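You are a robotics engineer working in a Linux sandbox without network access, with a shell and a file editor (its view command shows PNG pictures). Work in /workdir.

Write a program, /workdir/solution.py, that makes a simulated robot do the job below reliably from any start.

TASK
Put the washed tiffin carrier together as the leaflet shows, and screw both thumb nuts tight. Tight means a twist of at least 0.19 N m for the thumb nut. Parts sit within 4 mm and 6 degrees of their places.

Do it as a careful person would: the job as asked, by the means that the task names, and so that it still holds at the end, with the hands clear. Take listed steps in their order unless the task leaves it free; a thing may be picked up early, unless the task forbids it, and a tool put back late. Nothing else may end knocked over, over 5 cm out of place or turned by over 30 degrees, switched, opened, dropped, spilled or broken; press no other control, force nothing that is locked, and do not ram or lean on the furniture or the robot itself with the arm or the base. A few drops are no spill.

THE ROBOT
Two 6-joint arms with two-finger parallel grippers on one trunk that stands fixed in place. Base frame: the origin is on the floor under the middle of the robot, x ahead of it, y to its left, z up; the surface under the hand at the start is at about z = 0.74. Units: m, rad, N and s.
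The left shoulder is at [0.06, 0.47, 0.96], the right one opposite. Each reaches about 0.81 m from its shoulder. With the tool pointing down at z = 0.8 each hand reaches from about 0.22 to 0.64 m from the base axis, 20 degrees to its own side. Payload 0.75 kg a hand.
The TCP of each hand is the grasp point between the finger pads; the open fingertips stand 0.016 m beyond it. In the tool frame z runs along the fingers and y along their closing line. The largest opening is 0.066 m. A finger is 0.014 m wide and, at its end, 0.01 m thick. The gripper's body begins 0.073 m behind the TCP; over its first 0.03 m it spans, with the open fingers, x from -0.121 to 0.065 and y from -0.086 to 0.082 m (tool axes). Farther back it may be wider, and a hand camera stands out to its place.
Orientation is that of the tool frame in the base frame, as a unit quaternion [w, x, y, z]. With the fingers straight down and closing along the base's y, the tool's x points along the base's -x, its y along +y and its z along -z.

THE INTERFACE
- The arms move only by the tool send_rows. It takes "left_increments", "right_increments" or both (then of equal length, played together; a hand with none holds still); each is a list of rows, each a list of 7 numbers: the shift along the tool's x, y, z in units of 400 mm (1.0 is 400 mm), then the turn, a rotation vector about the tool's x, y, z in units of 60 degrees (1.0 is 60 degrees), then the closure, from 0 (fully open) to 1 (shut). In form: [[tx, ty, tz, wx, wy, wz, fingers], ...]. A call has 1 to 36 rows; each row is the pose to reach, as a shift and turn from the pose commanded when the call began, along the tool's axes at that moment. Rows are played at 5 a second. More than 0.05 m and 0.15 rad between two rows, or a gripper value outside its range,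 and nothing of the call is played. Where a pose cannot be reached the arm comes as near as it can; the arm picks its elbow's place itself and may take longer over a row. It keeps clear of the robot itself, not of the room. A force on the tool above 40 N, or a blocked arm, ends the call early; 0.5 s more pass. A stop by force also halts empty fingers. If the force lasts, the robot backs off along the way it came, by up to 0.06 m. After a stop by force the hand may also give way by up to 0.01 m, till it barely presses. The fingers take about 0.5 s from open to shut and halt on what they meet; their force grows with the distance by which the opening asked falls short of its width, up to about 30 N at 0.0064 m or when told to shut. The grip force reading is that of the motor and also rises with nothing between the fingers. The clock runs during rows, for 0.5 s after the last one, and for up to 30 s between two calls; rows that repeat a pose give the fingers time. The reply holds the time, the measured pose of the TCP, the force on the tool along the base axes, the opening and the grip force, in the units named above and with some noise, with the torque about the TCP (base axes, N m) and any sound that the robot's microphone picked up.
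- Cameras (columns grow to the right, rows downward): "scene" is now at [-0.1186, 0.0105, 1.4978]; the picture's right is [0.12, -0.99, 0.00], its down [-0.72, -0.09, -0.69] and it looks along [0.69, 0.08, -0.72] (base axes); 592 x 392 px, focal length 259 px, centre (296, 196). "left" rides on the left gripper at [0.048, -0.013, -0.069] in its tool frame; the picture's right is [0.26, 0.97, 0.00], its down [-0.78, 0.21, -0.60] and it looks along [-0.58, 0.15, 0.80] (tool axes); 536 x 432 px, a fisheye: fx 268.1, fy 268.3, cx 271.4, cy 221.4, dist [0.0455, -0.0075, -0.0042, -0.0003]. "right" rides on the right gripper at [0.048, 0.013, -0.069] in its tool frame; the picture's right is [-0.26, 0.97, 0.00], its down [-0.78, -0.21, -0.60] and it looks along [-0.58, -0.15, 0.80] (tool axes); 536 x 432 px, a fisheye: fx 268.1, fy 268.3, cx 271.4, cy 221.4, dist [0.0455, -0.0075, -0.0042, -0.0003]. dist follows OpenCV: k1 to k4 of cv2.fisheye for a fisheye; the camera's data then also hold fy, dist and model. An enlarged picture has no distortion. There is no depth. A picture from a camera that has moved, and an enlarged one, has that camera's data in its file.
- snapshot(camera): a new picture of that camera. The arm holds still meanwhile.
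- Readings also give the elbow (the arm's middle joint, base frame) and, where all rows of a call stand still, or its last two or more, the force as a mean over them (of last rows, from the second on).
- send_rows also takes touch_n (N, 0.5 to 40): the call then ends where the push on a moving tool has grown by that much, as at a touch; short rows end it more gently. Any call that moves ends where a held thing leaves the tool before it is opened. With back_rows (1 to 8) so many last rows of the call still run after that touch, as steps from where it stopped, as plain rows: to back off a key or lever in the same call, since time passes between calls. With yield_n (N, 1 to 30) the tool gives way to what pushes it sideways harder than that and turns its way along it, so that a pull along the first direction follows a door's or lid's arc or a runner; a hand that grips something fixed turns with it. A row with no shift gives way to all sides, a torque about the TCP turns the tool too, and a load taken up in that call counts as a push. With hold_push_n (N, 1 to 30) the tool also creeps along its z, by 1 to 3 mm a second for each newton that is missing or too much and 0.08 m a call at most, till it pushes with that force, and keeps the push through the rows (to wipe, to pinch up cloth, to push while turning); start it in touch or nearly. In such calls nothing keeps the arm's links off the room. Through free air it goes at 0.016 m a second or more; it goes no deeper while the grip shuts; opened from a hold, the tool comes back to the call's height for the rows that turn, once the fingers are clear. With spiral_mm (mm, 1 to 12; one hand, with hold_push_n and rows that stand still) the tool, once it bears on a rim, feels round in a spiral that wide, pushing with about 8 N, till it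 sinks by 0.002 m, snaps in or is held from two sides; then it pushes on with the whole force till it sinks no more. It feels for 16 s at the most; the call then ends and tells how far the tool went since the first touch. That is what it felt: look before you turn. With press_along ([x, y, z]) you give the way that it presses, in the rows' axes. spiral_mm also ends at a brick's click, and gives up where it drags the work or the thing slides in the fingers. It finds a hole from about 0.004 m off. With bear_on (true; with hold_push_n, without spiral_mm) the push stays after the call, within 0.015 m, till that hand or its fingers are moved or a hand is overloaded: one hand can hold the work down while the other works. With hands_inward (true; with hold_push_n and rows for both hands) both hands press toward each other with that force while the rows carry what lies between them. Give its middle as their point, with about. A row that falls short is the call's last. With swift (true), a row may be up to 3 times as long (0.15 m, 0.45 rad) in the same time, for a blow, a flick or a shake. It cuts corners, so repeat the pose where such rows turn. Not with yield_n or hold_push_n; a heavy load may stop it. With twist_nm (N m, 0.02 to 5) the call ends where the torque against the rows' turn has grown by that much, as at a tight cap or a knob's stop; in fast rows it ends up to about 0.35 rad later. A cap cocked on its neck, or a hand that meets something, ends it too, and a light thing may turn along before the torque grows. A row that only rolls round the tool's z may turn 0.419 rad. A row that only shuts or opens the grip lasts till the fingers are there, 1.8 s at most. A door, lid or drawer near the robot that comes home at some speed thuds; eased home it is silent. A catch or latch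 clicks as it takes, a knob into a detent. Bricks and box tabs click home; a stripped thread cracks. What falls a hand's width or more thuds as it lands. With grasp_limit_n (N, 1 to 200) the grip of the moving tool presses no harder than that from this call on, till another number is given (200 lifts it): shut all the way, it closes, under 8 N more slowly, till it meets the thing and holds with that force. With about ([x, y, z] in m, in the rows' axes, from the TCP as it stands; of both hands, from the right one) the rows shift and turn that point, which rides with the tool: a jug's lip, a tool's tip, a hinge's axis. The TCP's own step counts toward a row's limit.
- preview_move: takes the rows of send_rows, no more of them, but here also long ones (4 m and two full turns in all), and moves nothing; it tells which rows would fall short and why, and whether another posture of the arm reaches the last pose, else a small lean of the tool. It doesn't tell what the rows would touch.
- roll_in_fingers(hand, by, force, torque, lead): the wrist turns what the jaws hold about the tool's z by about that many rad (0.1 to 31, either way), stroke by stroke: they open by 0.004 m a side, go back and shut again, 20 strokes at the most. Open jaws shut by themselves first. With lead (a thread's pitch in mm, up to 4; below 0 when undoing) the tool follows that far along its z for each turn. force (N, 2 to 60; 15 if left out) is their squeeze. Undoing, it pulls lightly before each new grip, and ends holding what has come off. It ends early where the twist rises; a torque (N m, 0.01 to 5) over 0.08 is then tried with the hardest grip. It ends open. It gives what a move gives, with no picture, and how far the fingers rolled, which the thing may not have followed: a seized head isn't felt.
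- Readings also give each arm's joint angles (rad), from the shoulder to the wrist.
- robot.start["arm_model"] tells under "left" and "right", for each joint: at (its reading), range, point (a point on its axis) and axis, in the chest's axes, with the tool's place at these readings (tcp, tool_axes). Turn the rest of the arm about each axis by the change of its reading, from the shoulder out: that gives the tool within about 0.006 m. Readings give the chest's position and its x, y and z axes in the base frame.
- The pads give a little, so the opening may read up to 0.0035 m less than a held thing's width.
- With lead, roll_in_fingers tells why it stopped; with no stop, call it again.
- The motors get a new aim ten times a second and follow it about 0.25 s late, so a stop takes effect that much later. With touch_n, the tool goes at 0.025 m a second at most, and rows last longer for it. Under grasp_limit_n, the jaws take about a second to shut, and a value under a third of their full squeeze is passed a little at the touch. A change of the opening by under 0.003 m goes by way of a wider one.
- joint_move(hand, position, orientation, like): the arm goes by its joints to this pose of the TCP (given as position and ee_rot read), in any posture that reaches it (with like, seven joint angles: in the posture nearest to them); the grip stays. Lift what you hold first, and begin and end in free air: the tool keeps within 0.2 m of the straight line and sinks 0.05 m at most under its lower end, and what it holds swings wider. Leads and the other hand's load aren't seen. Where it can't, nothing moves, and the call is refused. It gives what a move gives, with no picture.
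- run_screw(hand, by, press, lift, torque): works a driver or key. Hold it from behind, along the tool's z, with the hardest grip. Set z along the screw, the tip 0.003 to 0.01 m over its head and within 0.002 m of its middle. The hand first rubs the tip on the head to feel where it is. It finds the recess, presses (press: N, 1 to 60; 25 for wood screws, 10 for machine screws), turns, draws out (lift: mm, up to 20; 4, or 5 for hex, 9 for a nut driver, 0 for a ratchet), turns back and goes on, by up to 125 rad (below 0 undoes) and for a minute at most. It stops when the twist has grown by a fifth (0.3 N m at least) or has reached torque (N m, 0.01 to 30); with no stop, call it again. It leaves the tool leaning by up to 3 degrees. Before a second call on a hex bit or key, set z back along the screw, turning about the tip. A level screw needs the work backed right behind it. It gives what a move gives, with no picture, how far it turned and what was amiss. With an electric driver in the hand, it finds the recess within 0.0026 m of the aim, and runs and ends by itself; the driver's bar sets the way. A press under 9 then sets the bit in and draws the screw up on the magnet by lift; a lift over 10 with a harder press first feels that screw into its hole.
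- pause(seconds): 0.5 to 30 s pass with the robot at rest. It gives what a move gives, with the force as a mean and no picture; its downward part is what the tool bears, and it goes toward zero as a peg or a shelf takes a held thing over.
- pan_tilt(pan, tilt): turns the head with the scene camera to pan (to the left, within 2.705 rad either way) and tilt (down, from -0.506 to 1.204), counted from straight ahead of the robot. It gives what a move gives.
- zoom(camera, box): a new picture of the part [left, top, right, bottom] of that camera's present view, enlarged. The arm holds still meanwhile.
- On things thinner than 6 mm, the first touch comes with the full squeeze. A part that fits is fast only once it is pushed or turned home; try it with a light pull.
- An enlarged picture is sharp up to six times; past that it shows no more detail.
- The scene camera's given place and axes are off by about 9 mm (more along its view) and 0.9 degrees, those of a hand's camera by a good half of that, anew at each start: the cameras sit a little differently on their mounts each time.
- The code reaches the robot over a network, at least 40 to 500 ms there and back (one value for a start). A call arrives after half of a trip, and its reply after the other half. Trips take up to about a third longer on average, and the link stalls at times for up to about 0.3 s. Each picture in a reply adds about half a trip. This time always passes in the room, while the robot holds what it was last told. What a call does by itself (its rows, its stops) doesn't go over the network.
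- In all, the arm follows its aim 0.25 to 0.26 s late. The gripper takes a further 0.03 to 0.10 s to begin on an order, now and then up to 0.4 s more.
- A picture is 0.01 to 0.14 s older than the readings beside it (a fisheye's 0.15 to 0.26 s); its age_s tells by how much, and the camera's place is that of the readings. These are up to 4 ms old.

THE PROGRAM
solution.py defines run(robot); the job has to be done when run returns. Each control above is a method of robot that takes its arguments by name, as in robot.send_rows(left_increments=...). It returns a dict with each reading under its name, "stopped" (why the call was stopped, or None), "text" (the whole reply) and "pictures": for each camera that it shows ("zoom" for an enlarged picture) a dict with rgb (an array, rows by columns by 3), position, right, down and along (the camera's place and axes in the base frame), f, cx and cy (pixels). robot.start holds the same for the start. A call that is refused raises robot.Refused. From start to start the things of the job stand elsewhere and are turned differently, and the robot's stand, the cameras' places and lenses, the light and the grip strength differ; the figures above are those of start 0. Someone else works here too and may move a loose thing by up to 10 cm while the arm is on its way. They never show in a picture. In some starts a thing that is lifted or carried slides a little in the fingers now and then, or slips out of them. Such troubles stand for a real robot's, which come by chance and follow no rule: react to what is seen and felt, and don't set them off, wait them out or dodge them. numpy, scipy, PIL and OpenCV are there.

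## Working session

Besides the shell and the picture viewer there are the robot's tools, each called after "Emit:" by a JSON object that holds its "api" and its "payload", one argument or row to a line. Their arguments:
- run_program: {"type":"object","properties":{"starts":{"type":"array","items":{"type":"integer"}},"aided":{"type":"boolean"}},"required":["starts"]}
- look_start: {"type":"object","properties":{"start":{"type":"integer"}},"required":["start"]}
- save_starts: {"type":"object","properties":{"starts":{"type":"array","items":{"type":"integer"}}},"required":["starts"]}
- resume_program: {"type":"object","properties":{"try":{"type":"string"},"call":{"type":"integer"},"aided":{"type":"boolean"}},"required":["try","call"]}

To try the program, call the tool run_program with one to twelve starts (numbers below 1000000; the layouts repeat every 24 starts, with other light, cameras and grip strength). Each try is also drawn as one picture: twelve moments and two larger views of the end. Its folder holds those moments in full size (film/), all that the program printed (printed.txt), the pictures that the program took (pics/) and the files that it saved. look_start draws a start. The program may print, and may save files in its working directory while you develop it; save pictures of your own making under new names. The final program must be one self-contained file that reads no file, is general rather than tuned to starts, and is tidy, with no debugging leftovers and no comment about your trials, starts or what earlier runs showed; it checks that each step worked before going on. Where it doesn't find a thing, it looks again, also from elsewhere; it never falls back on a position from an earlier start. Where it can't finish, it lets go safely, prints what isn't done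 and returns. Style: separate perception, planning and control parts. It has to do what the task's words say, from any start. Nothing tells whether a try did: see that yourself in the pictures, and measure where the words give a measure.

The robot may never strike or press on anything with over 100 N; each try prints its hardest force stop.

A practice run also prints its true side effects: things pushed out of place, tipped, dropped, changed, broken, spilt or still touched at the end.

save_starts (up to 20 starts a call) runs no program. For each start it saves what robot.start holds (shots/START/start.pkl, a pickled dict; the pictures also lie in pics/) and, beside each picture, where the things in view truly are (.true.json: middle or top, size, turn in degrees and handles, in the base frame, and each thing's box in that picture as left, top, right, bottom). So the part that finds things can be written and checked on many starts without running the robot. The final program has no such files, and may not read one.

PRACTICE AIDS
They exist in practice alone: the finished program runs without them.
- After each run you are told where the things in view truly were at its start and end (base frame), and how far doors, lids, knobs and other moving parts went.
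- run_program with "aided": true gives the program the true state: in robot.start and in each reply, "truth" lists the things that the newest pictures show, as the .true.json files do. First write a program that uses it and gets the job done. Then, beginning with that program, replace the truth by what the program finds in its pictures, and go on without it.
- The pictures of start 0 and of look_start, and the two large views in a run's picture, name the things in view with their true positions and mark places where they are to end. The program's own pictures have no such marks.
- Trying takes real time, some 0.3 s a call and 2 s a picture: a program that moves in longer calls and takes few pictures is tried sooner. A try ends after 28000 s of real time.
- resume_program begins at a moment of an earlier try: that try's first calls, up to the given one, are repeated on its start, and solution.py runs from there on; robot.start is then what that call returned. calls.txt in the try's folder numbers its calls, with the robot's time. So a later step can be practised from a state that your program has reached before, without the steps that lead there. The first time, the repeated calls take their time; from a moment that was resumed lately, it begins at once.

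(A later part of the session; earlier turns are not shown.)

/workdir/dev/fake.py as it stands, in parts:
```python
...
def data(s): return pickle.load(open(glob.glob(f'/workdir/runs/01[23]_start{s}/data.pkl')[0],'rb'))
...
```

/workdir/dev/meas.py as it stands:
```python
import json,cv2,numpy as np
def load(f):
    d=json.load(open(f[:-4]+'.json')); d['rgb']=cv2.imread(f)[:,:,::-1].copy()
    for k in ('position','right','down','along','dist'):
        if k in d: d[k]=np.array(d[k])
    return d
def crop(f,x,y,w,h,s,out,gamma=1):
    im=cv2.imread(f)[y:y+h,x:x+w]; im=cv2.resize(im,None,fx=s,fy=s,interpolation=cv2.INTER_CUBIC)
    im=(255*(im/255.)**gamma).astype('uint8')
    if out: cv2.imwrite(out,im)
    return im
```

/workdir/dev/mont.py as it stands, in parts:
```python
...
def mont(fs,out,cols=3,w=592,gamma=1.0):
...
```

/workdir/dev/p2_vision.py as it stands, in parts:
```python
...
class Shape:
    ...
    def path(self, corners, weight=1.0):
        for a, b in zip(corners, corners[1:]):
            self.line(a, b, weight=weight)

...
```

```bash
cd /workdir; cat dev/p1_geometry.py dev/p2_vision.py
```

```text
import cv2
import numpy as np
from scipy.linalg import block_diag
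from scipy.spatial.transform import Rotation

# ======================================================================================
# Rigid-body helpers. A pose is a 4 x 4 matrix, and most functions take stacks of them.
# Lengths are in m and angles in rad.
# ======================================================================================

MM = 0.001
DEG = np.pi / 180
EX, EY, EZ = np.eye(3)


def rot(vector):
    vector = np.array(vector, float)
    return Rotation.from_rotvec(vector.reshape(-1, 3)).as_matrix().reshape(vector.shape + (3,))


def rotvec(p):
    return Rotation.from_matrix(p[..., :3, :3].reshape(-1, 3, 3)).as_rotvec().reshape(p.shape[:-2] + (3,))


def pose(position=(0, 0, 0), rotation=np.eye(3)):
    result = np.zeros(np.broadcast_shapes(np.shape(position)[:-1], np.shape(rotation)[:-2]) + (4, 4))
    result[..., :3, :3], result[..., :3, 3], result[..., 3, 3] = rotation, position, 1
    return result


def upright(x, y, z, yaw=0.0):
    return pose((x, y, z), rot(EZ * yaw))


def inverse(p):
    back = np.swapaxes(p[..., :3, :3], -1, -2)
    return pose(-(back @ p[..., :3, 3:])[..., 0], back)


def apply(p, points):
    return np.asarray(points) @ p[:3, :3].T + p[:3, 3]


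def shifted(p, shift):
    return pose(p[..., :3, 3] + shift, p[..., :3, :3])


def nudged(p, step):
    """The pose shifted by step[:3] and turned about its own origin by step[3:], in base axes."""
    return pose(p[..., :3, 3] + step[..., :3], rot(step[..., 3:]) @ p[..., :3, :3])


def difference(a, b):
    """The step that nudges pose b into pose a."""
    return np.concatenate([a[..., :3, 3] - b[..., :3, 3], rotvec(a @ inverse(b))], -1)


def blend(a, b, share):
    return nudged(a, share * difference(b, a))


def orthonormal(matrix):
    u, _, vt = np.linalg.svd(matrix)
    return u @ vt


def unit(v):
    return v / (np.linalg.norm(v, axis=-1, keepdims=True) + 1e-12)


def norm(v):
    return float(np.linalg.norm(v))


def yaw_of(p):
    return float(np.arctan2(p[1, 0], p[0, 0]))


def tilt_of(p):
    return float(np.arccos(np.clip(p[2, 2], -1, 1)))


def wrap(angle, period=2 * np.pi):
    return (angle + period / 2) % period - period / 2


def heading(angle):
    return np.array([np.cos(angle), np.sin(angle), 0.0])
from p1_geometry import *  #DEV
from functools import cached_property, lru_cache
from scipy.spatial import ConvexHull

# ======================================================================================
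# Perception 1: edge models of rigid things, fitted to any number of pictures at once.
# ======================================================================================


class Shape:
    """The edges that a thing shows and the solids with which it hides things, in its own frame.

    An edge sample has a point, a tangent, a direction to one of its sides, a weight, and a
    shade: +1 if the picture gets brighter toward that side, -1 if darker, 0 if either may be.
    """

    def __init__(self, spacing=1.0 * MM, mesh=7 * MM):
        self.spacing, self.mesh = spacing, mesh
        self.samples = np.zeros((0, 11))
        self.limbs, self.walls, self.discs, self.hulls = [], [], [], []
        self.facets = np.zeros((0, 3, 3))

    @staticmethod
    def _rows(points, tangents, sides, shade, weight):
        n = len(points)
        return np.c_[points, np.broadcast_to(tangents, (n, 3)), np.broadcast_to(sides, (n, 3)),
                     np.full(n, shade), np.full(n, weight)]

    def _line(self, a, b, side, shade, weight):
        a, b = np.asarray(a, float), np.asarray(b, float)
        n = max(2, int(norm(b - a) / self.spacing))
        return self._rows(a + np.outer((np.arange(n) + 0.5) / n, b - a), unit(b - a), side, shade, weight)

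    def line(self, a, b, side=EZ, shade=0, weight=1.0):
        self.samples = np.r_[self.samples, self._line(a, b, side, shade, weight)]

    def path(self, corners, weight=1.0):
        for a, b in zip(corners, corners[1:]):
            self.line(a, b, weight=weight)

    def circle(self, centre, radius, shade=0, weight=1.0, arc=(0, 2 * np.pi), side=None):
        n = max(16, int(radius * (arc[1] - arc[0]) / self.spacing))
        angle = arc[0] + (np.arange(n) + 0.5) / n * (arc[1] - arc[0])
        out = np.c_[np.cos(angle), np.sin(angle), np.zeros(n)]
        rows = self._rows(centre + radius * out, np.cross(EZ, out), out if side is None else side, shade, weight)
        self.samples = np.r_[self.samples, rows]

    def limb(self, a, b, radius, shade=0, weight=1.0):
        """The two outlines of a round bar, which depend on where it is seen from."""
        self.limbs.append((np.asarray(a, float), np.asarray(b, float), radius, shade, weight))

    def cylinder(self, centre, radius, low, high, lid=True):
        self.walls.append((np.asarray(centre, float), radius, low, high))
        self.discs += [(np.asarray(centre, float), radius, z) for z in ((low, high) if lid else (low,))]

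    def hull(self, corners):
        hull = ConvexHull(corners)
        self.hulls.append(np.unique(hull.equations.round(7), axis=0))
        self.facets = np.r_[self.facets, hull.points[hull.simplices]]

    def box(self, low, high):
        self.hull([(x, y, z) for x in (low[0], high[0]) for y in (low[1], high[1]) for z in (low[2], high[2])])

    @cached_property
    def skin(self):
        """Points spread over the surfaces of the solids."""
        points = []
        for facet in self.facets:
            n = int(np.ptp(facet, axis=0).max() / self.mesh) + 1
            u, v = np.mgrid[:n + 1, :n + 1].reshape(2, -1)
            points.append((np.c_[u, v, n - u - v][u + v <= n] / n) @ facet)
        steps = lambda low, high: np.linspace(low, high, int((high - low) / self.mesh) + 2)
        rings = [(centre, radius, z) for centre, radius, low, high in self.walls for z in steps(low, high)]
        rings += [(centre, r, z) for centre, radius, z in self.discs for r in steps(0, radius)[::2]]
        for centre, radius, z in rings:
            angle = np.linspace(0, 2 * np.pi, int(2 * np.pi * radius / self.mesh) + 4)
            points.append(np.c_[centre + radius * np.c_[np.cos(angle), np.sin(angle)], np.full(len(angle), z)])
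        points = np.concatenate(points)
        return points[np.unique(np.round(points / (0.6 * self.mesh)), axis=0, return_index=True)[1]]

    @cached_property
    def radius(self):
        return float(np.linalg.norm(self.skin, axis=1).max())

    def distance(self, points):
        """How far the nearest of the points stays outside the solids; never more than the true distance."""
        gaps = [(points @ planes[:, :3].T + planes[:, 3]).max(1) for planes in self.hulls]
        gaps += [np.maximum(np.linalg.norm(points[:, :2] - centre, axis=1) - radius,
                            np.maximum(low - points[:, 2], points[:, 2] - high))
                 for centre, radius, low, high in self.walls]
        return float(np.min(gaps, initial=np.inf))

    def edges(self, eye):
        rows = [self.samples]
        for a, b, radius, shade, weight in self.limbs:
            axis = unit(b - a)
            toward = eye - a - axis * ((eye - a) @ axis)
            sine = min(radius / norm(toward), 0.99)
            for sign in (1, -1):
                out = unit(toward) * sine + sign * np.cross(axis, unit(toward)) * np.sqrt(1 - sine ** 2)
                rows.append(self._line(a + radius * out, b + radius * out, out, shade, weight))
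        return np.concatenate(rows)

    def hides(self, eye, points):
        """Which of the points lie behind a solid as seen from the eye."""
        ray = points - eye
        end = 1 - 0.8 * MM / np.linalg.norm(ray, axis=1)
        hidden = np.zeros(len(points), bool)
        with np.errstate(divide="ignore", invalid="ignore"):
            for centre, radius, low, high in self.walls:
                start = eye[:2] - centre
                a, b = (ray[:, :2] ** 2).sum(1), ray[:, :2] @ start
                root = np.sqrt(b * b - a * (start @ start - radius ** 2))
                for t in ((-b - root) / a, (-b + root) / a):
                    z = eye[2] + t * ray[:, 2]
                    hidden |= (t > 0) & (t < end) & (z > low) & (z < high)
            for centre, radius, z in self.discs:
                t = (z - eye[2]) / ray[:, 2]
                spot = eye[:2] - centre + t[:, None] * ray[:, :2]
                hidden |= (t > 0) & (t < end) & ((spot ** 2).sum(1) < radius ** 2)
            for planes in self.hulls:
                slope = ray @ planes[:, :3].T
                t = -(planes[:, :3] @ eye + planes[:, 3]) / slope
                enter = np.where(slope < 0, t, 0).max(1).clip(0)
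                leave = np.where(slope >= 0, t, 1).min(1)
                hidden |= enter < np.minimum(leave, end)
        return hidden


class Node:
    """Something with a pose to be estimated: a camera, or a thing with a shape."""

    def __init__(self, place, shape=None):
        self.pose, self.shape = place, shape


class View:
    """One picture with its lens, and the node that stands for its camera."""

    def __init__(self, picture, camera=None):
        self.rgb = np.asarray(picture["rgb"])
        self.given = pose(picture["position"], orthonormal(np.c_[picture["right"], picture["down"], picture["along"]]))
        self.camera = camera or Node(self.given)
        self.focal = np.array([picture["f"], picture.get("fy", picture["f"])])
        self.centre = np.array([picture["cx"], picture["cy"]]) - 0.5
        self.fisheye = np.asarray(picture["dist"], float) if picture.get("model") == "fisheye" else None
        self.size = np.array(self.rgb.shape[1::-1])
        self.image = cv2.GaussianBlur(self.rgb.astype(np.float32), (0, 0), 0.7)
        self._maps = {}

    @property
    def eye(self):
        return self.camera.pose[:3, 3]

    def pixels(self, local):
        """Picture places of points that are given in the camera's frame."""
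        if self.fisheye is None:
            return self.centre + self.focal * local[..., :2] / np.maximum(local[..., 2:], 1e-4)
        radius = np.linalg.norm(local[..., :2], axis=-1, keepdims=True) + 1e-9
        angle = np.minimum(np.arctan2(radius, local[..., 2:]), 1.4)
        bent = angle * np.polyval(np.r_[self.fisheye[::-1], 1], angle ** 2)
        return self.centre + self.focal * local[..., :2] * bent / radius

    def project(self, points):
        return self.pixels(apply(inverse(self.camera.pose), points))

    def rays(self, pixels):
        flat = (np.asarray(pixels, float) - self.centre) / self.focal
        if self.fisheye is not None:
            bent = np.linalg.norm(flat, axis=-1, keepdims=True) + 1e-9
            angle = bent
            for _ in range(6):
                angle = bent / np.polyval(np.r_[self.fisheye[::-1], 1], angle ** 2)
            flat = flat / bent * np.tan(np.minimum(angle, 1.5))
        return unit(np.concatenate([flat, np.ones(flat.shape[:-1] + (1,))], -1)) @ self.camera.pose[:3, :3].T

    def on_level(self, pixels, height):
        rays = self.rays(pixels)
        return self.eye + rays * ((height - self.eye[2]) / np.minimum(rays[..., 2:], -1e-3))

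    def contains(self, pixels, margin=3):
        inside = ((pixels > margin) & (pixels < self.size - 1 - margin)).all(-1)
        if self.fisheye is not None:
            inside &= np.linalg.norm((pixels - self.centre) / self.focal, axis=-1) < 1.08
        return inside

    def scale(self, point):
        """Pixels per metre at that point."""
        return self.focal[0] / norm(point - self.eye)

    def colours(self, pixels):
        grid = np.asarray(pixels, np.float32)
        flat = grid.reshape(-1, grid.shape[-2], 2)
        found = cv2.remap(self.image, flat, None, cv2.INTER_LINEAR, borderMode=cv2.BORDER_REPLICATE)
        return found.reshape(grid.shape[:-1] + (3,))

    def edge_maps(self, slack):
        """How well each pixel bears out an edge within slack pixels: [shade known, direction, row, column]."""
        slack = int(round(slack))
        if slack not in self._maps:
            smooth = cv2.GaussianBlur(self.image, (0, 0), 0.7)
            gx, gy = (cv2.Sobel(smooth, cv2.CV_32F, *order) / 8 for order in ((1, 0), (0, 1)))
            xx, xy, yy = (gx * gx).sum(2), (gx * gy).sum(2), (gy * gy).sum(2)
            total = xx + yy + 1e-3
            strength = total / (total + EDGE_FLOOR ** 2)
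            disc = cv2.getStructuringElement(cv2.MORPH_ELLIPSE, (2 * slack + 1,) * 2)
            maps = np.zeros((2, DIRECTIONS) + total.shape, np.float32)
            spread = lambda m: cv2.GaussianBlur(cv2.dilate(m, disc), (0, 0), 0.5 + 0.5 * slack)
            for k in range(DIRECTIONS // 2):
                c, s = (np.float32(v) for v in heading(2 * np.pi * k / DIRECTIONS)[:2])
                along = strength * ((c * c * xx + 2 * c * s * xy + s * s * yy) / total) ** 8
                rising = c * gx.sum(2) + s * gy.sum(2) > 0
                maps[0, k] = maps[0, k + DIRECTIONS // 2] = spread(along)
                maps[1, k], maps[1, k + DIRECTIONS // 2] = spread(along * rising), spread(along * ~rising)
            self._maps = {slack: maps}
        return self._maps[slack]


EDGE_FLOOR = 5.0        # colour change per pixel at which an edge counts by half
DIRECTIONS = 24


class Outline:
    """The edge samples of one thing that one view should show, and the picture's edges near them."""

    def __init__(self, view, thing, screens, gap=3.0):
        self.view, self.thing = view, thing
        rows = thing.shape.edges(apply(inverse(thing.pose), view.eye))
        pixels = view.project(apply(thing.pose, rows[:, :3]))
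        travelled = np.cumsum(np.r_[0, np.linalg.norm(np.diff(pixels, axis=0), axis=1).clip(0, gap)])
        rows = rows[view.contains(pixels) & (np.diff(np.floor(travelled / gap + 1e-6), prepend=-1) > 0)]
        world = apply(thing.pose, rows[:, :3])
        hidden = np.zeros(len(rows), bool)
        for screen in {thing, *screens} if len(rows) else ():
            back = inverse(screen.pose)
            hidden |= screen.shape.hides(apply(back, view.eye), apply(back, world))
        self.rows = rows[~hidden]
        self.weight = self.rows[:, 10]
        self.pixels, self.normals, self.shade = self.seen_at(inverse(view.camera.pose) @ thing.pose)

    def __len__(self):
        return len(self.rows)

    def seen_at(self, relative):
        """Pixels, edge normals and expected shading for one or many poses of the thing in the camera's frame."""
        turn = np.swapaxes(relative[..., :3, :3], -1, -2)
        points = self.rows[:, :3] @ turn + relative[..., None, :3, 3]
        pixels = self.view.pixels(points)
        along, aside = (self.view.pixels(points + 1e-4 * self.rows[:, k:k + 3] @ turn) - pixels for k in (3, 6))
        normals = unit(along[..., ::-1] * [1, -1])
        return pixels, normals, self.rows[:, 9] * np.sign((aside * normals).sum(-1))

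    def scores(self, relatives, slack):
        """The share of the outline that the picture bears out, for each of the poses."""
        maps, result = self.view.edge_maps(slack), []
        for chunk in np.array_split(relatives, 1 + len(relatives) * len(self) // 200000):
            pixels, normals, shade = self.seen_at(chunk)
            angle = np.arctan2(normals[..., 1], normals[..., 0]) + np.pi * (shade < 0)
            direction = np.round(angle / (2 * np.pi) * DIRECTIONS).astype(int) % DIRECTIONS
            u, v = np.moveaxis(np.round(pixels).clip(0, self.view.size - 1).astype(int), -1, 0)
            found = np.where(self.view.contains(pixels), maps[(shade != 0).astype(int), direction, v, u], 0.2)
            result.append(found @ self.weight / (self.weight.sum() + 1e-9))
        return np.concatenate(result)

    def search(self, reach):
        """Notes the edges that cross each sample's normal within reach pixels."""
        steps = np.arange(-np.ceil(reach) - 2, np.ceil(reach) + 2.1, 0.5)
        across = self.pixels[:, None] + steps[:, None] * self.normals[:, None]
        aside = self.normals[:, None, ::-1] * [1, -1]
        profile = sum(self.view.colours(across + k * aside) for k in (-1.2, 0, 1.2)) / 3
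        change = profile[:, 2:] - profile[:, :-2]
        slope = np.linalg.norm(change, axis=2)
        left, middle, right = slope[:, :-2], slope[:, 1:-1], slope[:, 2:]
        peak = (middle >= left) & (middle > right) & (change[:, 1:-1].sum(2) * self.shade[:, None] >= 0)
        self.offsets = steps[2:-2] + 0.25 * (left - right) / np.minimum(left - 2 * middle + right, -1e-6) * peak
        best = (middle * peak).max(1, keepdims=True)
        self.strength = peak * middle ** 2 / (middle ** 2 + EDGE_FLOOR ** 2 + 0.1 * best ** 2)

    def pulls(self, blur):
        """Per sample: the way to the likeliest edge in pixels, the belief in it, and its change with the point."""
        back = inverse(self.view.camera.pose)
        world = apply(self.thing.pose, self.rows[:, :3])
        local = apply(back, world)
        pixels = self.view.pixels(local)
        gap = self.offsets - ((pixels - self.pixels) * self.normals).sum(1)[:, None]
        likely = self.strength * np.exp(-0.5 * (gap / blur) ** 2)
        total = likely.sum(1)
        gradient = np.stack([((self.view.pixels(local + 1e-5 * axis) - pixels) * self.normals).sum(1) / 1e-5
                             for axis in back[:3, :3].T], 1)
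        return (likely * gap).sum(1) / (total + 1e-9), total / (total + 0.15), gradient, world

    def support(self, blur=1.2):
        """The share of the outline that has an edge of the picture right on it."""
        if not len(self):
            return 0.0
        self.search(3 * blur)
        return float(self.pulls(blur)[1] @ self.weight / self.weight.sum())


def spread(shift, turn):
    """The stiffness of a belief that a pose is right within these deviations (per axis or for all)."""
    return np.diag(1 / np.r_[np.broadcast_to(shift, 3), np.broadcast_to(turn, 3)] ** 2)


def adjust(views, things, beliefs, screens=(), reaches=(8, 4, 2)):
    """Moves the nodes in beliefs, {node: stiffness}, till the things' edges lie on those of the pictures.

    Returns each node's covariance.
    """
    slots = {node: slice(6 * i, 6 * i + 6) for i, node in enumerate(beliefs)}
    before = {node: node.pose for node in beliefs}
    for reach in reaches:
        outlines = [Outline(view, thing, [*things, *screens]) for view in views for thing in things
                    if thing in slots or view.camera in slots]
        outlines = [outline for outline in outlines if len(outline)]
        for outline in outlines:
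            outline.search(reach * 1.5)
        for blur in np.maximum(reach * np.array([0.6, 0.5, 0.4, 0.33, 0.33]), 0.8):
            normal, pull = np.zeros((6 * len(slots),) * 2), np.zeros(6 * len(slots))
            for node, slot in slots.items():
                normal[slot, slot] = beliefs[node]
                pull[slot] = beliefs[node] @ difference(before[node], node.pose)
            for outline in outlines:
                gap, belief, gradient, world = outline.pulls(blur)
                jacobian = np.zeros((len(gap), len(pull)))
                for node, sign in ((outline.thing, 1), (outline.view.camera, -1)):
                    if node in slots:
                        jacobian[:, slots[node]] = sign * np.c_[gradient, np.cross(world - node.pose[:3, 3], gradient)]
                noise = blur ** 2 + (0.4 * MM) ** 2 * (gradient ** 2).sum(1)
                weighted = jacobian.T * (outline.weight * belief / noise)
                normal += weighted @ jacobian
                pull += weighted @ gap
            step = np.linalg.solve(normal, pull)
            for node, slot in slots.items():
                node.pose = nudged(node.pose, step[slot])
    covariance = np.linalg.inv(normal)
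    return {node: covariance[slot, slot] for node, slot in slots.items()}


def grid(*axes):
    """All steps that combine the given values along the six axes of a nudge."""
    return np.stack(np.meshgrid(*[np.atleast_1d(a).astype(float) for a in axes], indexing="ij"), -1).reshape(-1, 6)


def span(half, step):
    return np.arange(-int(half / step), int(half / step) + 1) * step


def best_step(views, things, node, steps, slack, screens=(), penalty=0.0):
    """Moves the node, a thing or a camera, by the step that fits the pictures best; returns that score."""
    places = nudged(node.pose, steps)
    total, weight = np.zeros(len(steps)), 1e-9
    for view in views:
        for thing in things:
            outline = Outline(view, thing, [*things, *screens], gap=max(4.0, 1.5 * slack))
            if len(outline):
                relative = (inverse(view.camera.pose) @ places if thing is node else inverse(places) @ thing.pose)
                total += outline.scores(relative, slack) * outline.weight.sum()
                weight += outline.weight.sum()
    best = np.argmax(total / weight - penalty)
    node.pose = places[best]
    return float(total[best] / weight)
```

```bash
cd /workdir; cat dev/p3_parts.py dev/p4_linkage.py dev/p5_arm.py
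```

```text
from p2_vision import *  #DEV

# ======================================================================================
# Perception 2: the shapes of the carrier's parts, of the furniture and of the hands.
# A part's frame lies in the middle of its underside, with x through its two holes.
# ======================================================================================

ROD_X, ROD_TOP, BASE_TOP = 74.1 * MM, 181 * MM, 5 * MM
RIM_TOP, LUG_LOW = 54.3 * MM, 40 * MM
LID_TOP, KNOB_TOP = 9 * MM, 32 * MM
FOOT_TOP, BAR_Z = 3 * MM, 61.7 * MM
NUT_TOP, NUT_RADIUS = 17 * MM, 12.7 * MM
BOARD_SIZE = np.array([0.66, 0.36, 0.01])
FINGER_TIP, WIDEST = 17 * MM, 66 * MM


def mm(*values):
    return np.array(values, float) * MM


def frame_shape():
    shape = Shape()
    shape.circle(EZ * BASE_TOP, 63.9 * MM)
    shape.cylinder((0, 0), 63.4 * MM, 0, 4.7 * MM)
    for k in (1, -1):
        rod = EX * k * ROD_X
        shape.path([mm(k * 64, 11, 5), mm(k * 84, 11, 5), mm(k * 84, -11, 5), mm(k * 64, -11, 5)])
        shape.limb(rod + mm(0, 0, 8), rod + mm(0, 0, 164), 2.65 * MM)
        shape.limb(rod + mm(0, 0, 166), rod + mm(0, 0, 180), 3.0 * MM, weight=3)
        shape.circle(rod + EZ * ROD_TOP, 2.3 * MM, weight=2)
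        shape.cylinder(rod[:2], 2.4 * MM, 0, ROD_TOP - 0.5 * MM)
        shape.box(mm(k * 64, -10.6, 0), mm(k * 83.6, 10.6, 4.6))
    return shape


def tin_shape():
    shape = Shape()
    shape.circle(EZ * RIM_TOP, 57.05 * MM, shade=-1)
    shape.circle(EZ * RIM_TOP, 60.85 * MM, shade=1, weight=0.5)
    shape.limb(mm(0, 0, 8), mm(0, 0, 40), 60.25 * MM)
    for z in (19.3, 25.3):
        for k in (1, -1):
            shape.circle(mm(0, 0, z - 1.3 * k), 60.25 * MM, shade=k, weight=0.5, side=EZ)
    shape.cylinder((0, 0), 58.8 * MM, 3 * MM, 53.5 * MM, lid=False)
    for k in (1, -1):
        lug = EX * k * ROD_X + mm(0, 0, 43.9)
        shape.circle(lug, 4.5 * MM, weight=3)
        shape.circle(lug, 9 * MM, weight=3, arc=np.arccos(k) + np.array([-2.4, 2.4]))
        shape.cylinder(lug[:2], 8.6 * MM, LUG_LOW + 2.5 * MM, 43.4 * MM)
    return shape


def lid_shape():
    shape = Shape()
    shape.circle(EZ * LID_TOP, 61 * MM, shade=-1)
    for z in (18, 30.3):
        shape.circle(mm(0, 0, z), 11.85 * MM, shade=1, weight=2)
    shape.limb(mm(0, 0, 18), mm(0, 0, 30), 11.85 * MM, shade=1, weight=2)
    shape.cylinder((0, 0), 11.4 * MM, LID_TOP, 30 * MM)
    shape.cylinder((0, 0), 60.5 * MM, 5.5 * MM, LID_TOP - 0.4 * MM)
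    return shape


def handle_shape():
    shape = Shape()
    for k in (1, -1):
        shape.path([mm(k * 38, 13, 3), mm(k * 86, 13, 3), mm(k * 86, -13, 3), mm(k * 38, -13, 3)])
        shape.circle(EX * k * ROD_X + EZ * FOOT_TOP, 4.05 * MM, weight=2)
        shape.path([mm(k * 36.5, 13, 4), mm(k * 36.5, 13, 72), mm(k * 36.5, -13, 72), mm(k * 36.5, -13, 4)], weight=0.6)
        shape.path([mm(k * 34.2, 13, 4), mm(k * 34.2, 13, 72), mm(k * 34.2, -13, 72), mm(k * 34.2, -13, 4)], weight=0.6)
        shape.box(mm(k * 34.5, -12.7, 0), mm(k * 36.2, 12.7, 71.7))
        shape.box(mm(k * 36.2, -12.7, 0), mm(k * 85.7, 12.7, 2.7))
    shape.limb(mm(-33, 0, 0) + EZ * BAR_Z, mm(33, 0, 0) + EZ * BAR_Z, 7.7 * MM, shade=1, weight=2)
    shape.hull([mm(x, 7.3 * np.cos(a), 7.3 * np.sin(a)) + EZ * BAR_Z for x in (34, -34) for a in np.arange(12) * 30 * DEG])
    return shape


def nut_shape():
    shape = Shape(spacing=0.6 * MM, mesh=4 * MM)
    for z in (5.5, 16.7):
        shape.circle(mm(0, 0, z), NUT_RADIUS, shade=1)
    shape.limb(mm(0, 0, 6), mm(0, 0, 16), NUT_RADIUS + 0.2 * MM, shade=1)
    shape.circle(EZ * NUT_TOP, 3.3 * MM, shade=1, weight=2)
    shape.circle(mm(0, 0, 0), 3.3 * MM, shade=1)
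    shape.circle(mm(0, 0, 0.2), 7.5 * MM, shade=1)
    shape.limb(mm(0, 0, 0.5), mm(0, 0, 5), 7.5 * MM, shade=1)
    shape.cylinder((0, 0), 12.2 * MM, 5.8 * MM, 16.6 * MM)
    shape.cylinder((0, 0), 7.1 * MM, 0.4 * MM, 5.8 * MM)
    return shape


def board_shape():
    """The board's frame lies in the middle of its top."""
    shape = Shape(spacing=3 * MM)
    shape.path([BOARD_SIZE * (x, y, 0) / 2 for x, y in ((1, 1), (-1, 1), (-1, -1), (1, -1), (1, 1))])
    return shape


FRAME, TIN, LID, HANDLE, NUT, BOARD = frame_shape(), tin_shape(), lid_shape(), handle_shape(), nut_shape(), board_shape()


@lru_cache(None)
def finger_edges(opening_mm):
    """The fingers' outline as the camera on the same hand sees it."""
    shape = Shape()
    tip_out, tip_in, root_out, root_in = mm(6.35, 2, 17.15), mm(-3.4, -0.1, 17.15), mm(14.4, 19.75, -23), mm(-25.2, 6, -43)
    for k in (1, -1):
        on = lambda p: (p + mm(0, opening_mm / 2, 0)) * (1, k, 1)
        shape.line(on(tip_out), on(0.1 * tip_out + 0.9 * root_out), side=k * EY, shade=1)
        shape.line(on(tip_in), on(root_in), side=-k * EY, shade=1)
        shape.line(on(tip_out * (1, 0, 1)), on(tip_in), side=-k * EY, shade=1)
    return shape


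@lru_cache(None)
def hand_shape(opening_mm, side, camera=True):
    """The gripper in the tool frame; side is +1 for the left hand and -1 for the right one."""
    shape = Shape(mesh=12 * MM)
    finger = [(7, -0.5, 18), (-4.5, -0.5, 18), (7, 3, 18), (-4.5, 3, 18), (17, 22, -28), (-20, 22, -28),
              (-31, 4, -55), (-31, 30, -55), (22, 4, -50), (22, 28, -50), (-31, 4, -74), (-31, 30, -74), (18, 30, -74)]
    for k in (1, -1):
        shape.hull([mm(x, k * (y + opening_mm / 2), z) for x, y, z in finger])
    shape.box(mm(-36, -86, -100), mm(26, 86, -73))
    shape.box(mm(-40, -38, -150), mm(34, 38, -100))
    shape.box(mm(-121, -22, -140), mm(-36, 22, -73))
    shape.box(mm(-26, -34, -225), mm(26, 34, -150))
    if camera:
        shape.box(mm(26, -13 * side - 15, -100), mm(66, -13 * side + 15, -64))
    return shape


def link_shape(length, half_width):
    shape = Shape(mesh=20 * MM)
    shape.cylinder((0, 0), half_width, -0.02, length + 0.02)
    return shape
from p1_geometry import *  #DEV

# ======================================================================================
# The arm's kinematics, for any number of postures at once.
# ======================================================================================

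JOINTS = [0, 1, 3, 4, 5, 6]       # the readings list one more joint, which is fixed


def turns(axis, angles):
    """Rotations about one axis."""
    cross, angles = np.cross(np.eye(3), axis), np.asarray(angles)[..., None, None]
    return np.eye(3) + np.sin(angles) * cross + (1 - np.cos(angles)) * (cross @ cross)


class Linkage:
    """Waist, shoulder, elbow and a spherical wrist. Angles about upright axes count counter-clockwise."""

    def __init__(self, model, chest):
        points, at = np.array(model["point"])[JOINTS], np.array(model["at"])[JOINTS]
        self.sense = np.ones(6)
        self.sense[[0, 3, 5]] = np.sign(model["axis"][0][2])
        self.range = np.sort(np.array(model["range"])[JOINTS] * self.sense[:, None], 1)
        self.shoulder = points[1] + chest
        upper = points[2] - points[1]
        self.upper, self.fore, self.hand = norm(upper), norm(points[4] - points[2]), norm(model["tcp"] - points[4])
        self.crook = np.arctan2(upper @ heading(at[0] * self.sense[0]), upper[2]) - at[1]

    def chain(self, q):
        """Elbow, wrist, tool pose and the six joint axes."""
        q = np.asarray(q, float)
        waist = turns(EZ, q[..., 0])
        fore = waist @ turns(EY, q[..., 1] + q[..., 2])
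        rolled = fore @ turns(EZ, q[..., 3])
        hand = rolled @ turns(EY, q[..., 4]) @ turns(EZ, q[..., 5])
        elbow = self.shoulder + self.upper * (waist @ turns(EY, q[..., 1] + self.crook))[..., 2]
        wrist = elbow + self.fore * fore[..., 2]
        axes = np.stack([waist[..., 2], waist[..., 1], waist[..., 1], fore[..., 2], rolled[..., 1], hand[..., 2]], -2)
        return elbow, wrist, pose(wrist + self.hand * hand[..., 2], hand), axes

    def tool(self, q):
        return self.chain(q)[2]

    def _motions(self, q, points):
        """How each of the points moves per radian of each joint: [..., point, joint, axis]."""
        elbow, wrist, _, axes = self.chain(q)
        shoulder = np.broadcast_to(self.shoulder, elbow.shape)
        pivots = np.stack([shoulder, shoulder, elbow, wrist, wrist, wrist], -2)
        return np.cross(axes[..., None, :, :], points[..., None, :] - pivots[..., None, :, :]), axes

    def jacobian(self, q):
        """The nudge of the tool per radian of each joint, one column a joint."""
        motions, axes = self._motions(q, self.tool(q)[..., None, :3, 3])
        return np.swapaxes(np.concatenate([motions[..., 0, :, :], axes], -1), -1, -2)

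    def weight(self, q, load=0.0):
        """The torque in each joint that holds up the arm and a load (kg) at the tool."""
        elbow, wrist, tool, _ = self.chain(q)
        centres = np.stack([0.3 * self.shoulder + 0.7 * elbow, 0.45 * elbow + 0.55 * wrist,
                            tool[..., :3, :] @ (-0.02, 0, -0.115, 1), tool[..., :3, 3]], -2)
        masses = np.array([0.8, 0.75, 0.7, load])[:, None] * (np.arange(6) < np.array([2, 3, 6, 6])[:, None])
        return 9.81 * (self._motions(q, centres)[0][..., 2] * masses).sum(-2)

    def joints(self, tool):
        """The elbow-up posture that reaches the pose, or comes nearest to it."""
        wrist = tool[..., :3, 3] - self.hand * tool[..., :3, 2] - self.shoulder
        distance = np.linalg.norm(wrist, axis=-1)
        bend = np.arccos(((distance ** 2 - self.upper ** 2 - self.fore ** 2) / (2 * self.upper * self.fore)).clip(-1, 1))
        lean = np.arccos(wrist[..., 2] / distance) - np.arctan2(self.fore * np.sin(bend), self.upper + self.fore * np.cos(bend))
        waist = np.arctan2(wrist[..., 1], wrist[..., 0])
        rest = np.swapaxes(turns(EZ, waist) @ turns(EY, lean + bend), -1, -2) @ tool[..., :3, :3]
        return np.stack([waist, lean - self.crook, bend + self.crook, np.arctan2(rest[..., 1, 2], rest[..., 0, 2]),
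                         np.arccos(rest[..., 2, 2].clip(-1, 1)), np.arctan2(rest[..., 2, 1], -rest[..., 2, 0])], -1)

    def room(self, q):
        """How far a posture is from the joints' limits, the stretched elbow and the straight wrist, in rad."""
        low, high = self.range.T.copy()
        low[[2, 3, 4]], high[3] = (self.crook + 0.25, -1.9, 0.1), 1.9
        return np.minimum(q - low, high - q).min(-1)
from p3_parts import *  #DEV
from p4_linkage import *  #DEV

# ======================================================================================
# Control 1: one arm. It learns from its camera where its tool truly is, and leads its
# soft joints by as much as weight and friction hold them back.
# ======================================================================================


class Trouble(Exception):
    """A step did not work out."""


class Link:
    """The robot's controls, with the newest readings."""

    def __init__(self, robot):
        self.robot, self.readings = robot, dict(robot.start)

    def call(self, control, **arguments):
        try:
            reply = getattr(self.robot, control)(**arguments)
        except self.robot.Refused as refusal:
            raise Trouble(f"{control} was refused: {refusal}")
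        self.readings.update(reply)
        return reply


class ReadingError:
    """The nudge from the tool's read pose to its true one, as a Gaussian process over the postures."""

    DEVIATIONS = np.r_[[1.2 * DEG] * 3, [2.5 * DEG] * 3,           # offsets of the joints
                       0.15 * DEG, 0.15 * DEG, 1.5 * DEG,          # their give under weight, per N m
                       0.01, 0.01, 0.004, 0.2 * DEG, 0.2 * DEG, DEG,   # offset of the scene camera's frame
                       [MM] * 3, [0.3 * DEG] * 3]                  # error left in the hand camera's mount
    LOCAL = np.diag(np.r_[[1.2 * MM] * 3, [0.3 * DEG] * 3] ** 2)

    def __init__(self, linkage):
        self.linkage = linkage
        self.postures, self.errors, self.noises = [], [], []
        self.weights = np.zeros(len(self.DEVIATIONS))

    def features(self, q):
        jacobian, tool = self.linkage.jacobian(q), self.linkage.tool(q)
        rigid = np.tile(np.eye(6), q.shape[:-1] + (1, 1))
        rigid[..., :3, 3:] = np.swapaxes(np.cross(np.eye(3), tool[..., None, :3, 3]), -1, -2)
        own = np.zeros_like(rigid)
        own[..., :3, :3] = own[..., 3:, 3:] = tool[..., :3, :3]
        give = (jacobian * self.linkage.weight(q)[..., None, :])[..., [1, 2, 4]]
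        return np.concatenate([jacobian, give, rigid, own], -1) * self.DEVIATIONS

    def _kernel(self, first, second):
        rows, columns = (self.features(q).reshape(6 * len(q), -1) for q in (first, second))
        apart = np.linalg.norm(first[:, None] - second, axis=-1)
        return rows @ columns.T + np.kron(np.exp(-apart / 0.6), self.LOCAL)

    def learn(self, q, error, noise):
        self.postures.append(q), self.errors.append(error), self.noises.append(noise)
        seen = np.array(self.postures)
        self._inverse = np.linalg.inv(self._kernel(seen, seen) + block_diag(*self.noises))
        self._pulls = self._inverse @ np.concatenate(self.errors)
        self.weights = self.features(seen).reshape(6 * len(seen), -1).T @ self._pulls

    def at(self, q):
        """The expected nudge for each of the postures."""
        nudge = self.features(q) @ self.weights
        if self.postures:
            apart = np.linalg.norm(q[..., None, :] - np.array(self.postures), axis=-1)
            nudge += np.exp(-apart / 0.6) @ self._pulls.reshape(-1, 6) @ self.LOCAL
        return nudge

    def covariance(self, q):
        prior = self._kernel(q[None], q[None])
        if not self.postures:
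            return prior
        between = self._kernel(q[None], np.array(self.postures))
        return prior - between @ self._inverse @ between.T


class Arm:
    SAG = np.array([0, 2.9, 3.0, 11, 10, 0]) * 1e-3                # rad per N m of weight
    FRICTION = np.array([5.2, 3.0, 3.0, 2.5, 2.2, 4.8]) * 1e-3     # rad
    LOAD_FRICTION = np.array([0, 1.4, 1.6, 2.5, 0, 0]) * 1e-3      # rad per N m of weight

    def __init__(self, link, name):
        self.link, self.name, self.side = link, name, 1 if name == "left" else -1
        self.linkage = Linkage(link.readings["arm_model"][name], link.readings["chest position"])
        self.error = ReadingError(self.linkage)
        self.given_mount = self.mount = inverse(self.reading) @ View(link.readings["pictures"][name]).given
        self.closure, self.load = 0.0, 0.0
        self.held, self.in_hand = None, None
        self.guess_command()

    @property
    def reading(self):
        w, x, y, z = self.link.readings[self.name + "_ee_rot"]
        return pose(self.link.readings[self.name + "_position"], Rotation.from_quat([x, y, z, w]).as_matrix())

    @property
    def opening(self):
        return max(0.0, self.link.readings[self.name + "_gripper_width"])

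    @property
    def joints(self):
        return self.linkage.joints(self.reading)

    @property
    def pose(self):
        return self.pose_at(self.joints)

    def pose_at(self, q):
        """Where the tool truly is at these joint readings."""
        return nudged(self.linkage.tool(q), self.error.at(q))

    def joints_for(self, goal):
        """The joint readings at which the tool truly is at the goal."""
        q = self.linkage.joints(goal)
        for _ in range(2):
            q = self.linkage.joints(nudged(goal, -self.error.at(q)))
        return q

    def guess_command(self):
        """Takes up the commanded pose again after the robot has moved it by itself."""
        q = self.joints
        self.command = self.linkage.tool(q + self.SAG * self.linkage.weight(q, self.load))

    def fix_command(self):
        """Makes the commanded pose known exactly, by commanding the guessed one outright."""
        self.guess_command()
        x, y, z, w = Rotation.from_matrix(self.command[:3, :3]).as_quat().tolist()
        self.link.call("joint_move", hand=self.name, position=self.command[:3, 3].tolist(), orientation=[w, x, y, z])

    def play(self, commands, **options):
        """Sends the poses as rows, with the present closure."""
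        for chunk in np.array_split(commands, 1 + (len(commands) - 1) // 36):
            relative = inverse(self.command) @ chunk
            rows = np.c_[relative[:, :3, 3] / 0.4, rotvec(relative) / (60 * DEG), np.full(len(chunk), self.closure)]
            reply = self.link.call("send_rows", **{self.name + "_increments": rows.tolist()}, **options)
            self.command = chunk[-1]
            if reply["stopped"]:
                self.guess_command()
                raise Trouble(f"the {self.name} arm was stopped: {reply['stopped']}")

    def follow(self, path, speed=0.16, relax=True):
        """Runs from the present posture through the postures of the path, and eases in at its end."""
        path = np.r_[self.joints[None], path]
        path = resampled(path, np.abs(np.diff(path, axis=0)).max(1) / 0.02)
        tools = self.linkage.tool(path)
        steps = difference(tools[1:], tools[:-1])
        lengths = np.maximum(np.linalg.norm(steps[:, :3], axis=1) / (0.2 * speed), np.linalg.norm(steps[:, 3:], axis=1) / 0.11)
        rows = resampled(path, lengths, ease=True)[1:]
        moves = np.diff(np.r_[path[:1], rows], axis=0)
        sliding = np.sign(moves) * (np.abs(rows - path[0]).max(0) > 0.0008)
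        if relax:
            rows, sliding = np.r_[rows, rows[-1:], rows[-1:]], np.r_[sliding, sliding[-1:], np.zeros((1, 6))]
        weight = self.linkage.weight(rows, self.load)
        self.play(self.linkage.tool(rows + self.SAG * weight + sliding * (self.FRICTION + self.LOAD_FRICTION * np.abs(weight))))

    def straight(self, start, goal):
        """The postures along a straight line between two poses."""
        step = difference(goal, start)
        count = int(max(norm(step[:3]) / 0.01, norm(step[3:]) / 0.1)) + 1
        return self.joints_for(nudged(start, np.outer(np.arange(1, count + 1) / count, step)))

    def move(self, goal, speed=0.06, relax=True):
        path = self.straight(self.pose, goal)
        if self.linkage.room(path).min() < 0:
            raise Trouble(f"the {self.name} arm cannot reach that far")
        self.follow(path, speed, relax)

    def grip(self, opening, **options):
        self.closure = float(np.clip(1 - opening / WIDEST, 0, 1))
        self.play(np.array([self.command] * 3), **options)


def resampled(path, lengths, ease=False):
    """Points along a path whose legs have these lengths, at most one unit apart."""
    along = np.r_[0, np.cumsum(lengths + 1e-9)]
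    if ease:
        count = int(along[-1]) + 4
        pace = np.minimum(1, np.minimum(0.45 * np.arange(1, count + 1), 0.3 * np.arange(count, 0, -1) - 0.15))
        marks = np.r_[0, np.cumsum(pace)] / pace.sum() * along[-1]
    else:
        marks = np.union1d(along, np.arange(along[-1]))
    return np.stack([np.interp(marks, along, values) for values in path.T], 1)
```

```bash
cd /workdir; cat dev/fake.py dev/dbg.py dev/mont.py; cat solution.py; ls runs; cat shots/0/*scene*.true.json 2>/dev/null | head -120; ls shots/0 shots/0/pics
```

```text
import pickle,glob,json,cv2,numpy as np
def data(s): return pickle.load(open(glob.glob(f'/workdir/runs/01[23]_start{s}/data.pkl')[0],'rb'))
class Fake:
    """Serves scene pictures from the saved survey pictures."""
    class Refused(Exception): pass
    def __init__(s,n):
        s.start=pickle.load(open(f'/workdir/shots/{n}/start.pkl','rb')); s.D=data(n); s.n=0
        s.truth=json.load(open(f'/workdir/shots/{n}/pics/000_scene.true.json'))['things']
    def pan_tilt(s,**k): return {'pictures':{}}
    def snapshot(s,camera): s.n+=1; return {'pictures':{'scene':s.D['whole']}}
    def zoom(s,camera,box):
        s.n+=1; w=s.D['whole']; k=min(592/(box[2]-box[0]),592/(box[3]-box[1])); W,H=round((box[2]-box[0])*k),round((box[3]-box[1])*k)
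        p=dict(w,f=w['f']*k,cx=(w['cx']-box[0])*k,cy=(w['cy']-box[1])*k); out=None
        for q in sorted([w]+s.D['tiles']+[z for _,z in s.D['zooms']],key=lambda q:q['f']):
            r=p['f']/q['f']; M=np.array([[r,0,p['cx']-0.5-r*(q['cx']-0.5)],[0,r,p['cy']-0.5-r*(q['cy']-0.5)]])
            src=cv2.GaussianBlur(q['rgb'],(0,0),0.4/r) if r<0.8 else q['rgb']
            im=cv2.warpAffine(src,M,(W,H),flags=cv2.INTER_CUBIC,borderMode=cv2.BORDER_REPLICATE); m=cv2.warpAffine(np.ones(q['rgb'].shape[:2],'uint8'),M,(W,H),flags=cv2.INTER_NEAREST)>0
            out=im if out is None else np.where(m[...,None],im,out)
        p['rgb']=out; return {'pictures':{'zoom':p}}
from p2_vision import *
from meas import load
from mont import mont
def overlay(view,things,screens=(),s=2,gamma=0.8,box=None):
    im=(255*(view.rgb[:,:,::-1]/255.)**gamma).astype('uint8')
    im=cv2.resize(im,None,fx=s,fy=s,interpolation=cv2.INTER_CUBIC)
    for t in things:
        o=Outline(view,t,[*things,*screens])
        if not len(o): continue
        o.search(4); g,b,_,_=o.pulls(1.2)
        for p,bb in zip(o.pixels,b):
            x,y=((p+0.5)*s-0.5)
            cv2.circle(im,(int(round(x)),int(round(y))),1 if s>1 else 0,(0,255,0) if bb>0.5 else (0,0,255),-1)
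    if box is not None: im=im[box[1]*s:box[3]*s,box[0]*s:box[2]*s]
    return im
def fmt(d): return ' '.join(f'{x:6.1f}' for x in d[:3]*1000)+' |'+' '.join(f'{x:6.2f}' for x in np.degrees(d[3:]))
import cv2,glob,numpy as np,sys
def mont(fs,out,cols=3,w=592,gamma=1.0):
    ims=[]
    for f in fs:
        im=cv2.imread(f) if isinstance(f,str) else f.copy()
        im=cv2.resize(im,(w,int(im.shape[0]*w/im.shape[1])),interpolation=cv2.INTER_AREA)
        if gamma!=1: im=(255*(im/255.)**gamma).astype('uint8')
        if isinstance(f,str): cv2.putText(im,f.split('/')[-1][:-4],(4,14),0,0.5,(0,255,255),1)
        ims.append(im)
    h=max(i.shape[0] for i in ims)
    ims=[np.pad(i,((0,h-i.shape[0]),(0,0),(0,0))) for i in ims]
    while len(ims)%cols: ims.append(ims[0]*0)
    cv2.imwrite(out,np.vstack([np.hstack(ims[i:i+cols]) for i in range(0,len(ims),cols)]))
if __name__=='__main__':
    mont(sys.argv[4:],sys.argv[1],int(sys.argv[2]),int(sys.argv[3]))
import sys,os,pickle; sys.path.insert(0,'/workdir/dev')
from p5_arm import *
DOWN=np.diag([-1.,1,-1])
def run(robot):
    L=Link(robot); arms=[Arm(L,h) for h in ('left','right')]; D={'truth':robot.start['truth']}
    for a in arms:
        a.fix_command(); p=a.reading[:3,3]
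        a.follow(a.joints_for(np.array([pose([p[0],p[1],1.03],DOWN),pose([0.33,a.side*0.62,1.03],DOWN)])))
    L.call('pan_tilt',pan=0,tilt=0.85); r=L.call('snapshot',camera='scene'); D['whole']=r['pictures']['scene']; D['truth']=r['truth']; v=View(D['whole'])
    def zoom(P,k):
        half=v.size/k/2; c=np.clip(v.project(np.array(P,float))+0.5,half,v.size-half)
        return L.call('zoom',camera='scene',box=np.r_[c-half,c+half].tolist())['pictures']['zoom']
    D['tiles']=[zoom([0.39,y,0.76],3) for y in (0.265,-0.265)]
    D['zooms']=[]
    for t in D['truth']:
        if 'board' in t['name'] or not any(k in t['name'] for k in ('carrier','tin','handle','nut')): continue
        D['zooms'].append((t,zoom(t['centre'],{'carrier frame':4.5,'tiffin carrier leaflet':3.4}.get(t['name'],6))))
    pickle.dump(D,open('data.pkl','wb'))
002_start1
004_start18
005_start18
006_start18
007_start18
008_start0
008_start19
008_start22
008_start3
009_start0
009_start19
009_start3
010_start0
010_start19
010_start3
011_start0
011_start19
012_start0
012_start1
012_start10
012_start11
012_start2
012_start3
012_start4
012_start5
012_start6
012_start7
012_start8
012_start9
013_start12
013_start13
013_start14
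013_start15
013_start16
013_start17
013_start18
013_start19
013_start20
013_start21
013_start22
013_start23
shots/0:
pics
start.pkl

shots/0/pics:
000_left.json
000_left.png
000_left.true.json
000_right.json
000_right.png
000_right.true.json
000_scene.json
000_scene.png
000_scene.true.json
```

View /workdir/start0/pics/000_scene.png

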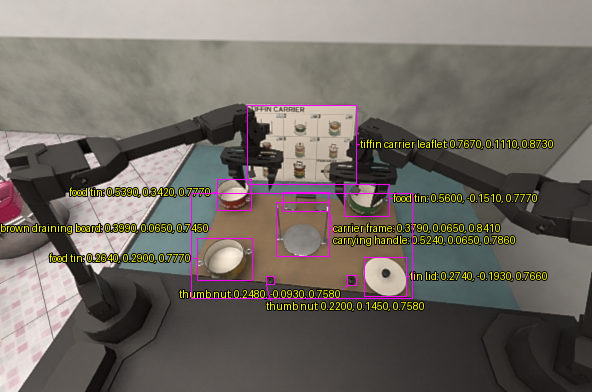

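```bash
cd /workdir/dev; cat > /tmp/a.py <<'E'
import sys; sys.path.insert(0,'/workdir/dev')
from fake import *; from mont import mont
ims=[]
for s in (0,15):
    D=data(s); ims+=[D['whole']['rgb'][:,:,::-1]]+[t['rgb'][:,:,::-1] for t in D['tiles']]
mont(ims,'/workdir/tmp/m.png',3,592)
for t in data(15)['truth']: print(t)
print({k:v for k,v in data(15)['tiles'][0].items() if k!='rgb'}, data(15)['tiles'][0]['rgb'].shape)
E
python3 /tmp/a.py
```

```text
{'name': 'carrier frame', 'centre': [0.37, -0.108, 0.841], 'size': [0.168, 0.128, 0.181], 'yaw': 167.0, 'tilt': 0, 'foot_top_z': [0.75, 0.931]}
{'name': 'food tin', 'centre': [0.544, -0.355, 0.777], 'size': [0.166, 0.121, 0.055], 'yaw': 119.0, 'tilt': 0, 'foot_top_z': [0.75, 0.805]}
{'name': 'food tin', 'centre': [0.284, 0.195, 0.777], 'size': [0.166, 0.121, 0.055], 'yaw': 127.0, 'tilt': 0, 'foot_top_z': [0.75, 0.805]}
{'name': 'food tin', 'centre': [0.52, 0.227, 0.777], 'size': [0.166, 0.121, 0.055], 'yaw': -160.0, 'tilt': 0, 'foot_top_z': [0.75, 0.805]}
{'name': 'tin lid', 'centre': [0.324, -0.372, 0.766], 'size': [0.122, 0.122, 0.032], 'yaw': -69.0, 'tilt': 0, 'foot_top_z': [0.75, 0.782]}
{'name': 'carrying handle', 'centre': [0.636, -0.121, 0.752], 'size': [0.172, 0.026, 0.072], 'yaw': -82.0, 'tilt': 93, 'foot_top_z': [0.737, 0.766]}
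{'name': 'thumb nut', 'centre': [0.224, -0.109, 0.758], 'size': [0.026, 0.026, 0.017], 'yaw': 180.0, 'tilt': 0, 'foot_top_z': [0.75, 0.767]}
{'name': 'thumb nut', 'centre': [0.523, -0.221, 0.758], 'size': [0.026, 0.026, 0.017], 'yaw': 148.0, 'tilt': 0, 'foot_top_z': [0.75, 0.767]}
{'name': 'steamer pot', 'centre': [0.322, 0.984, 0.827], 'size': [0.301, 0.258, 0.153], 'yaw': -123.0, 'tilt': 0, 'foot_top_z': [0.751, 0.904]}
{'position': array([-0.1204,  0.    ,  1.4942]), 'right': array([-2.e-04, -1.e+00,  0.e+00]), 'down': array([-7.522e-01,  2.000e-04, -6.589e-01]), 'along': array([ 6.589e-01, -1.000e-04, -7.522e-01]), 'f': 767.8, 'cx': 525.1, 'cy': 109.8, 'age_s': 0.04} (392, 592, 3)
```

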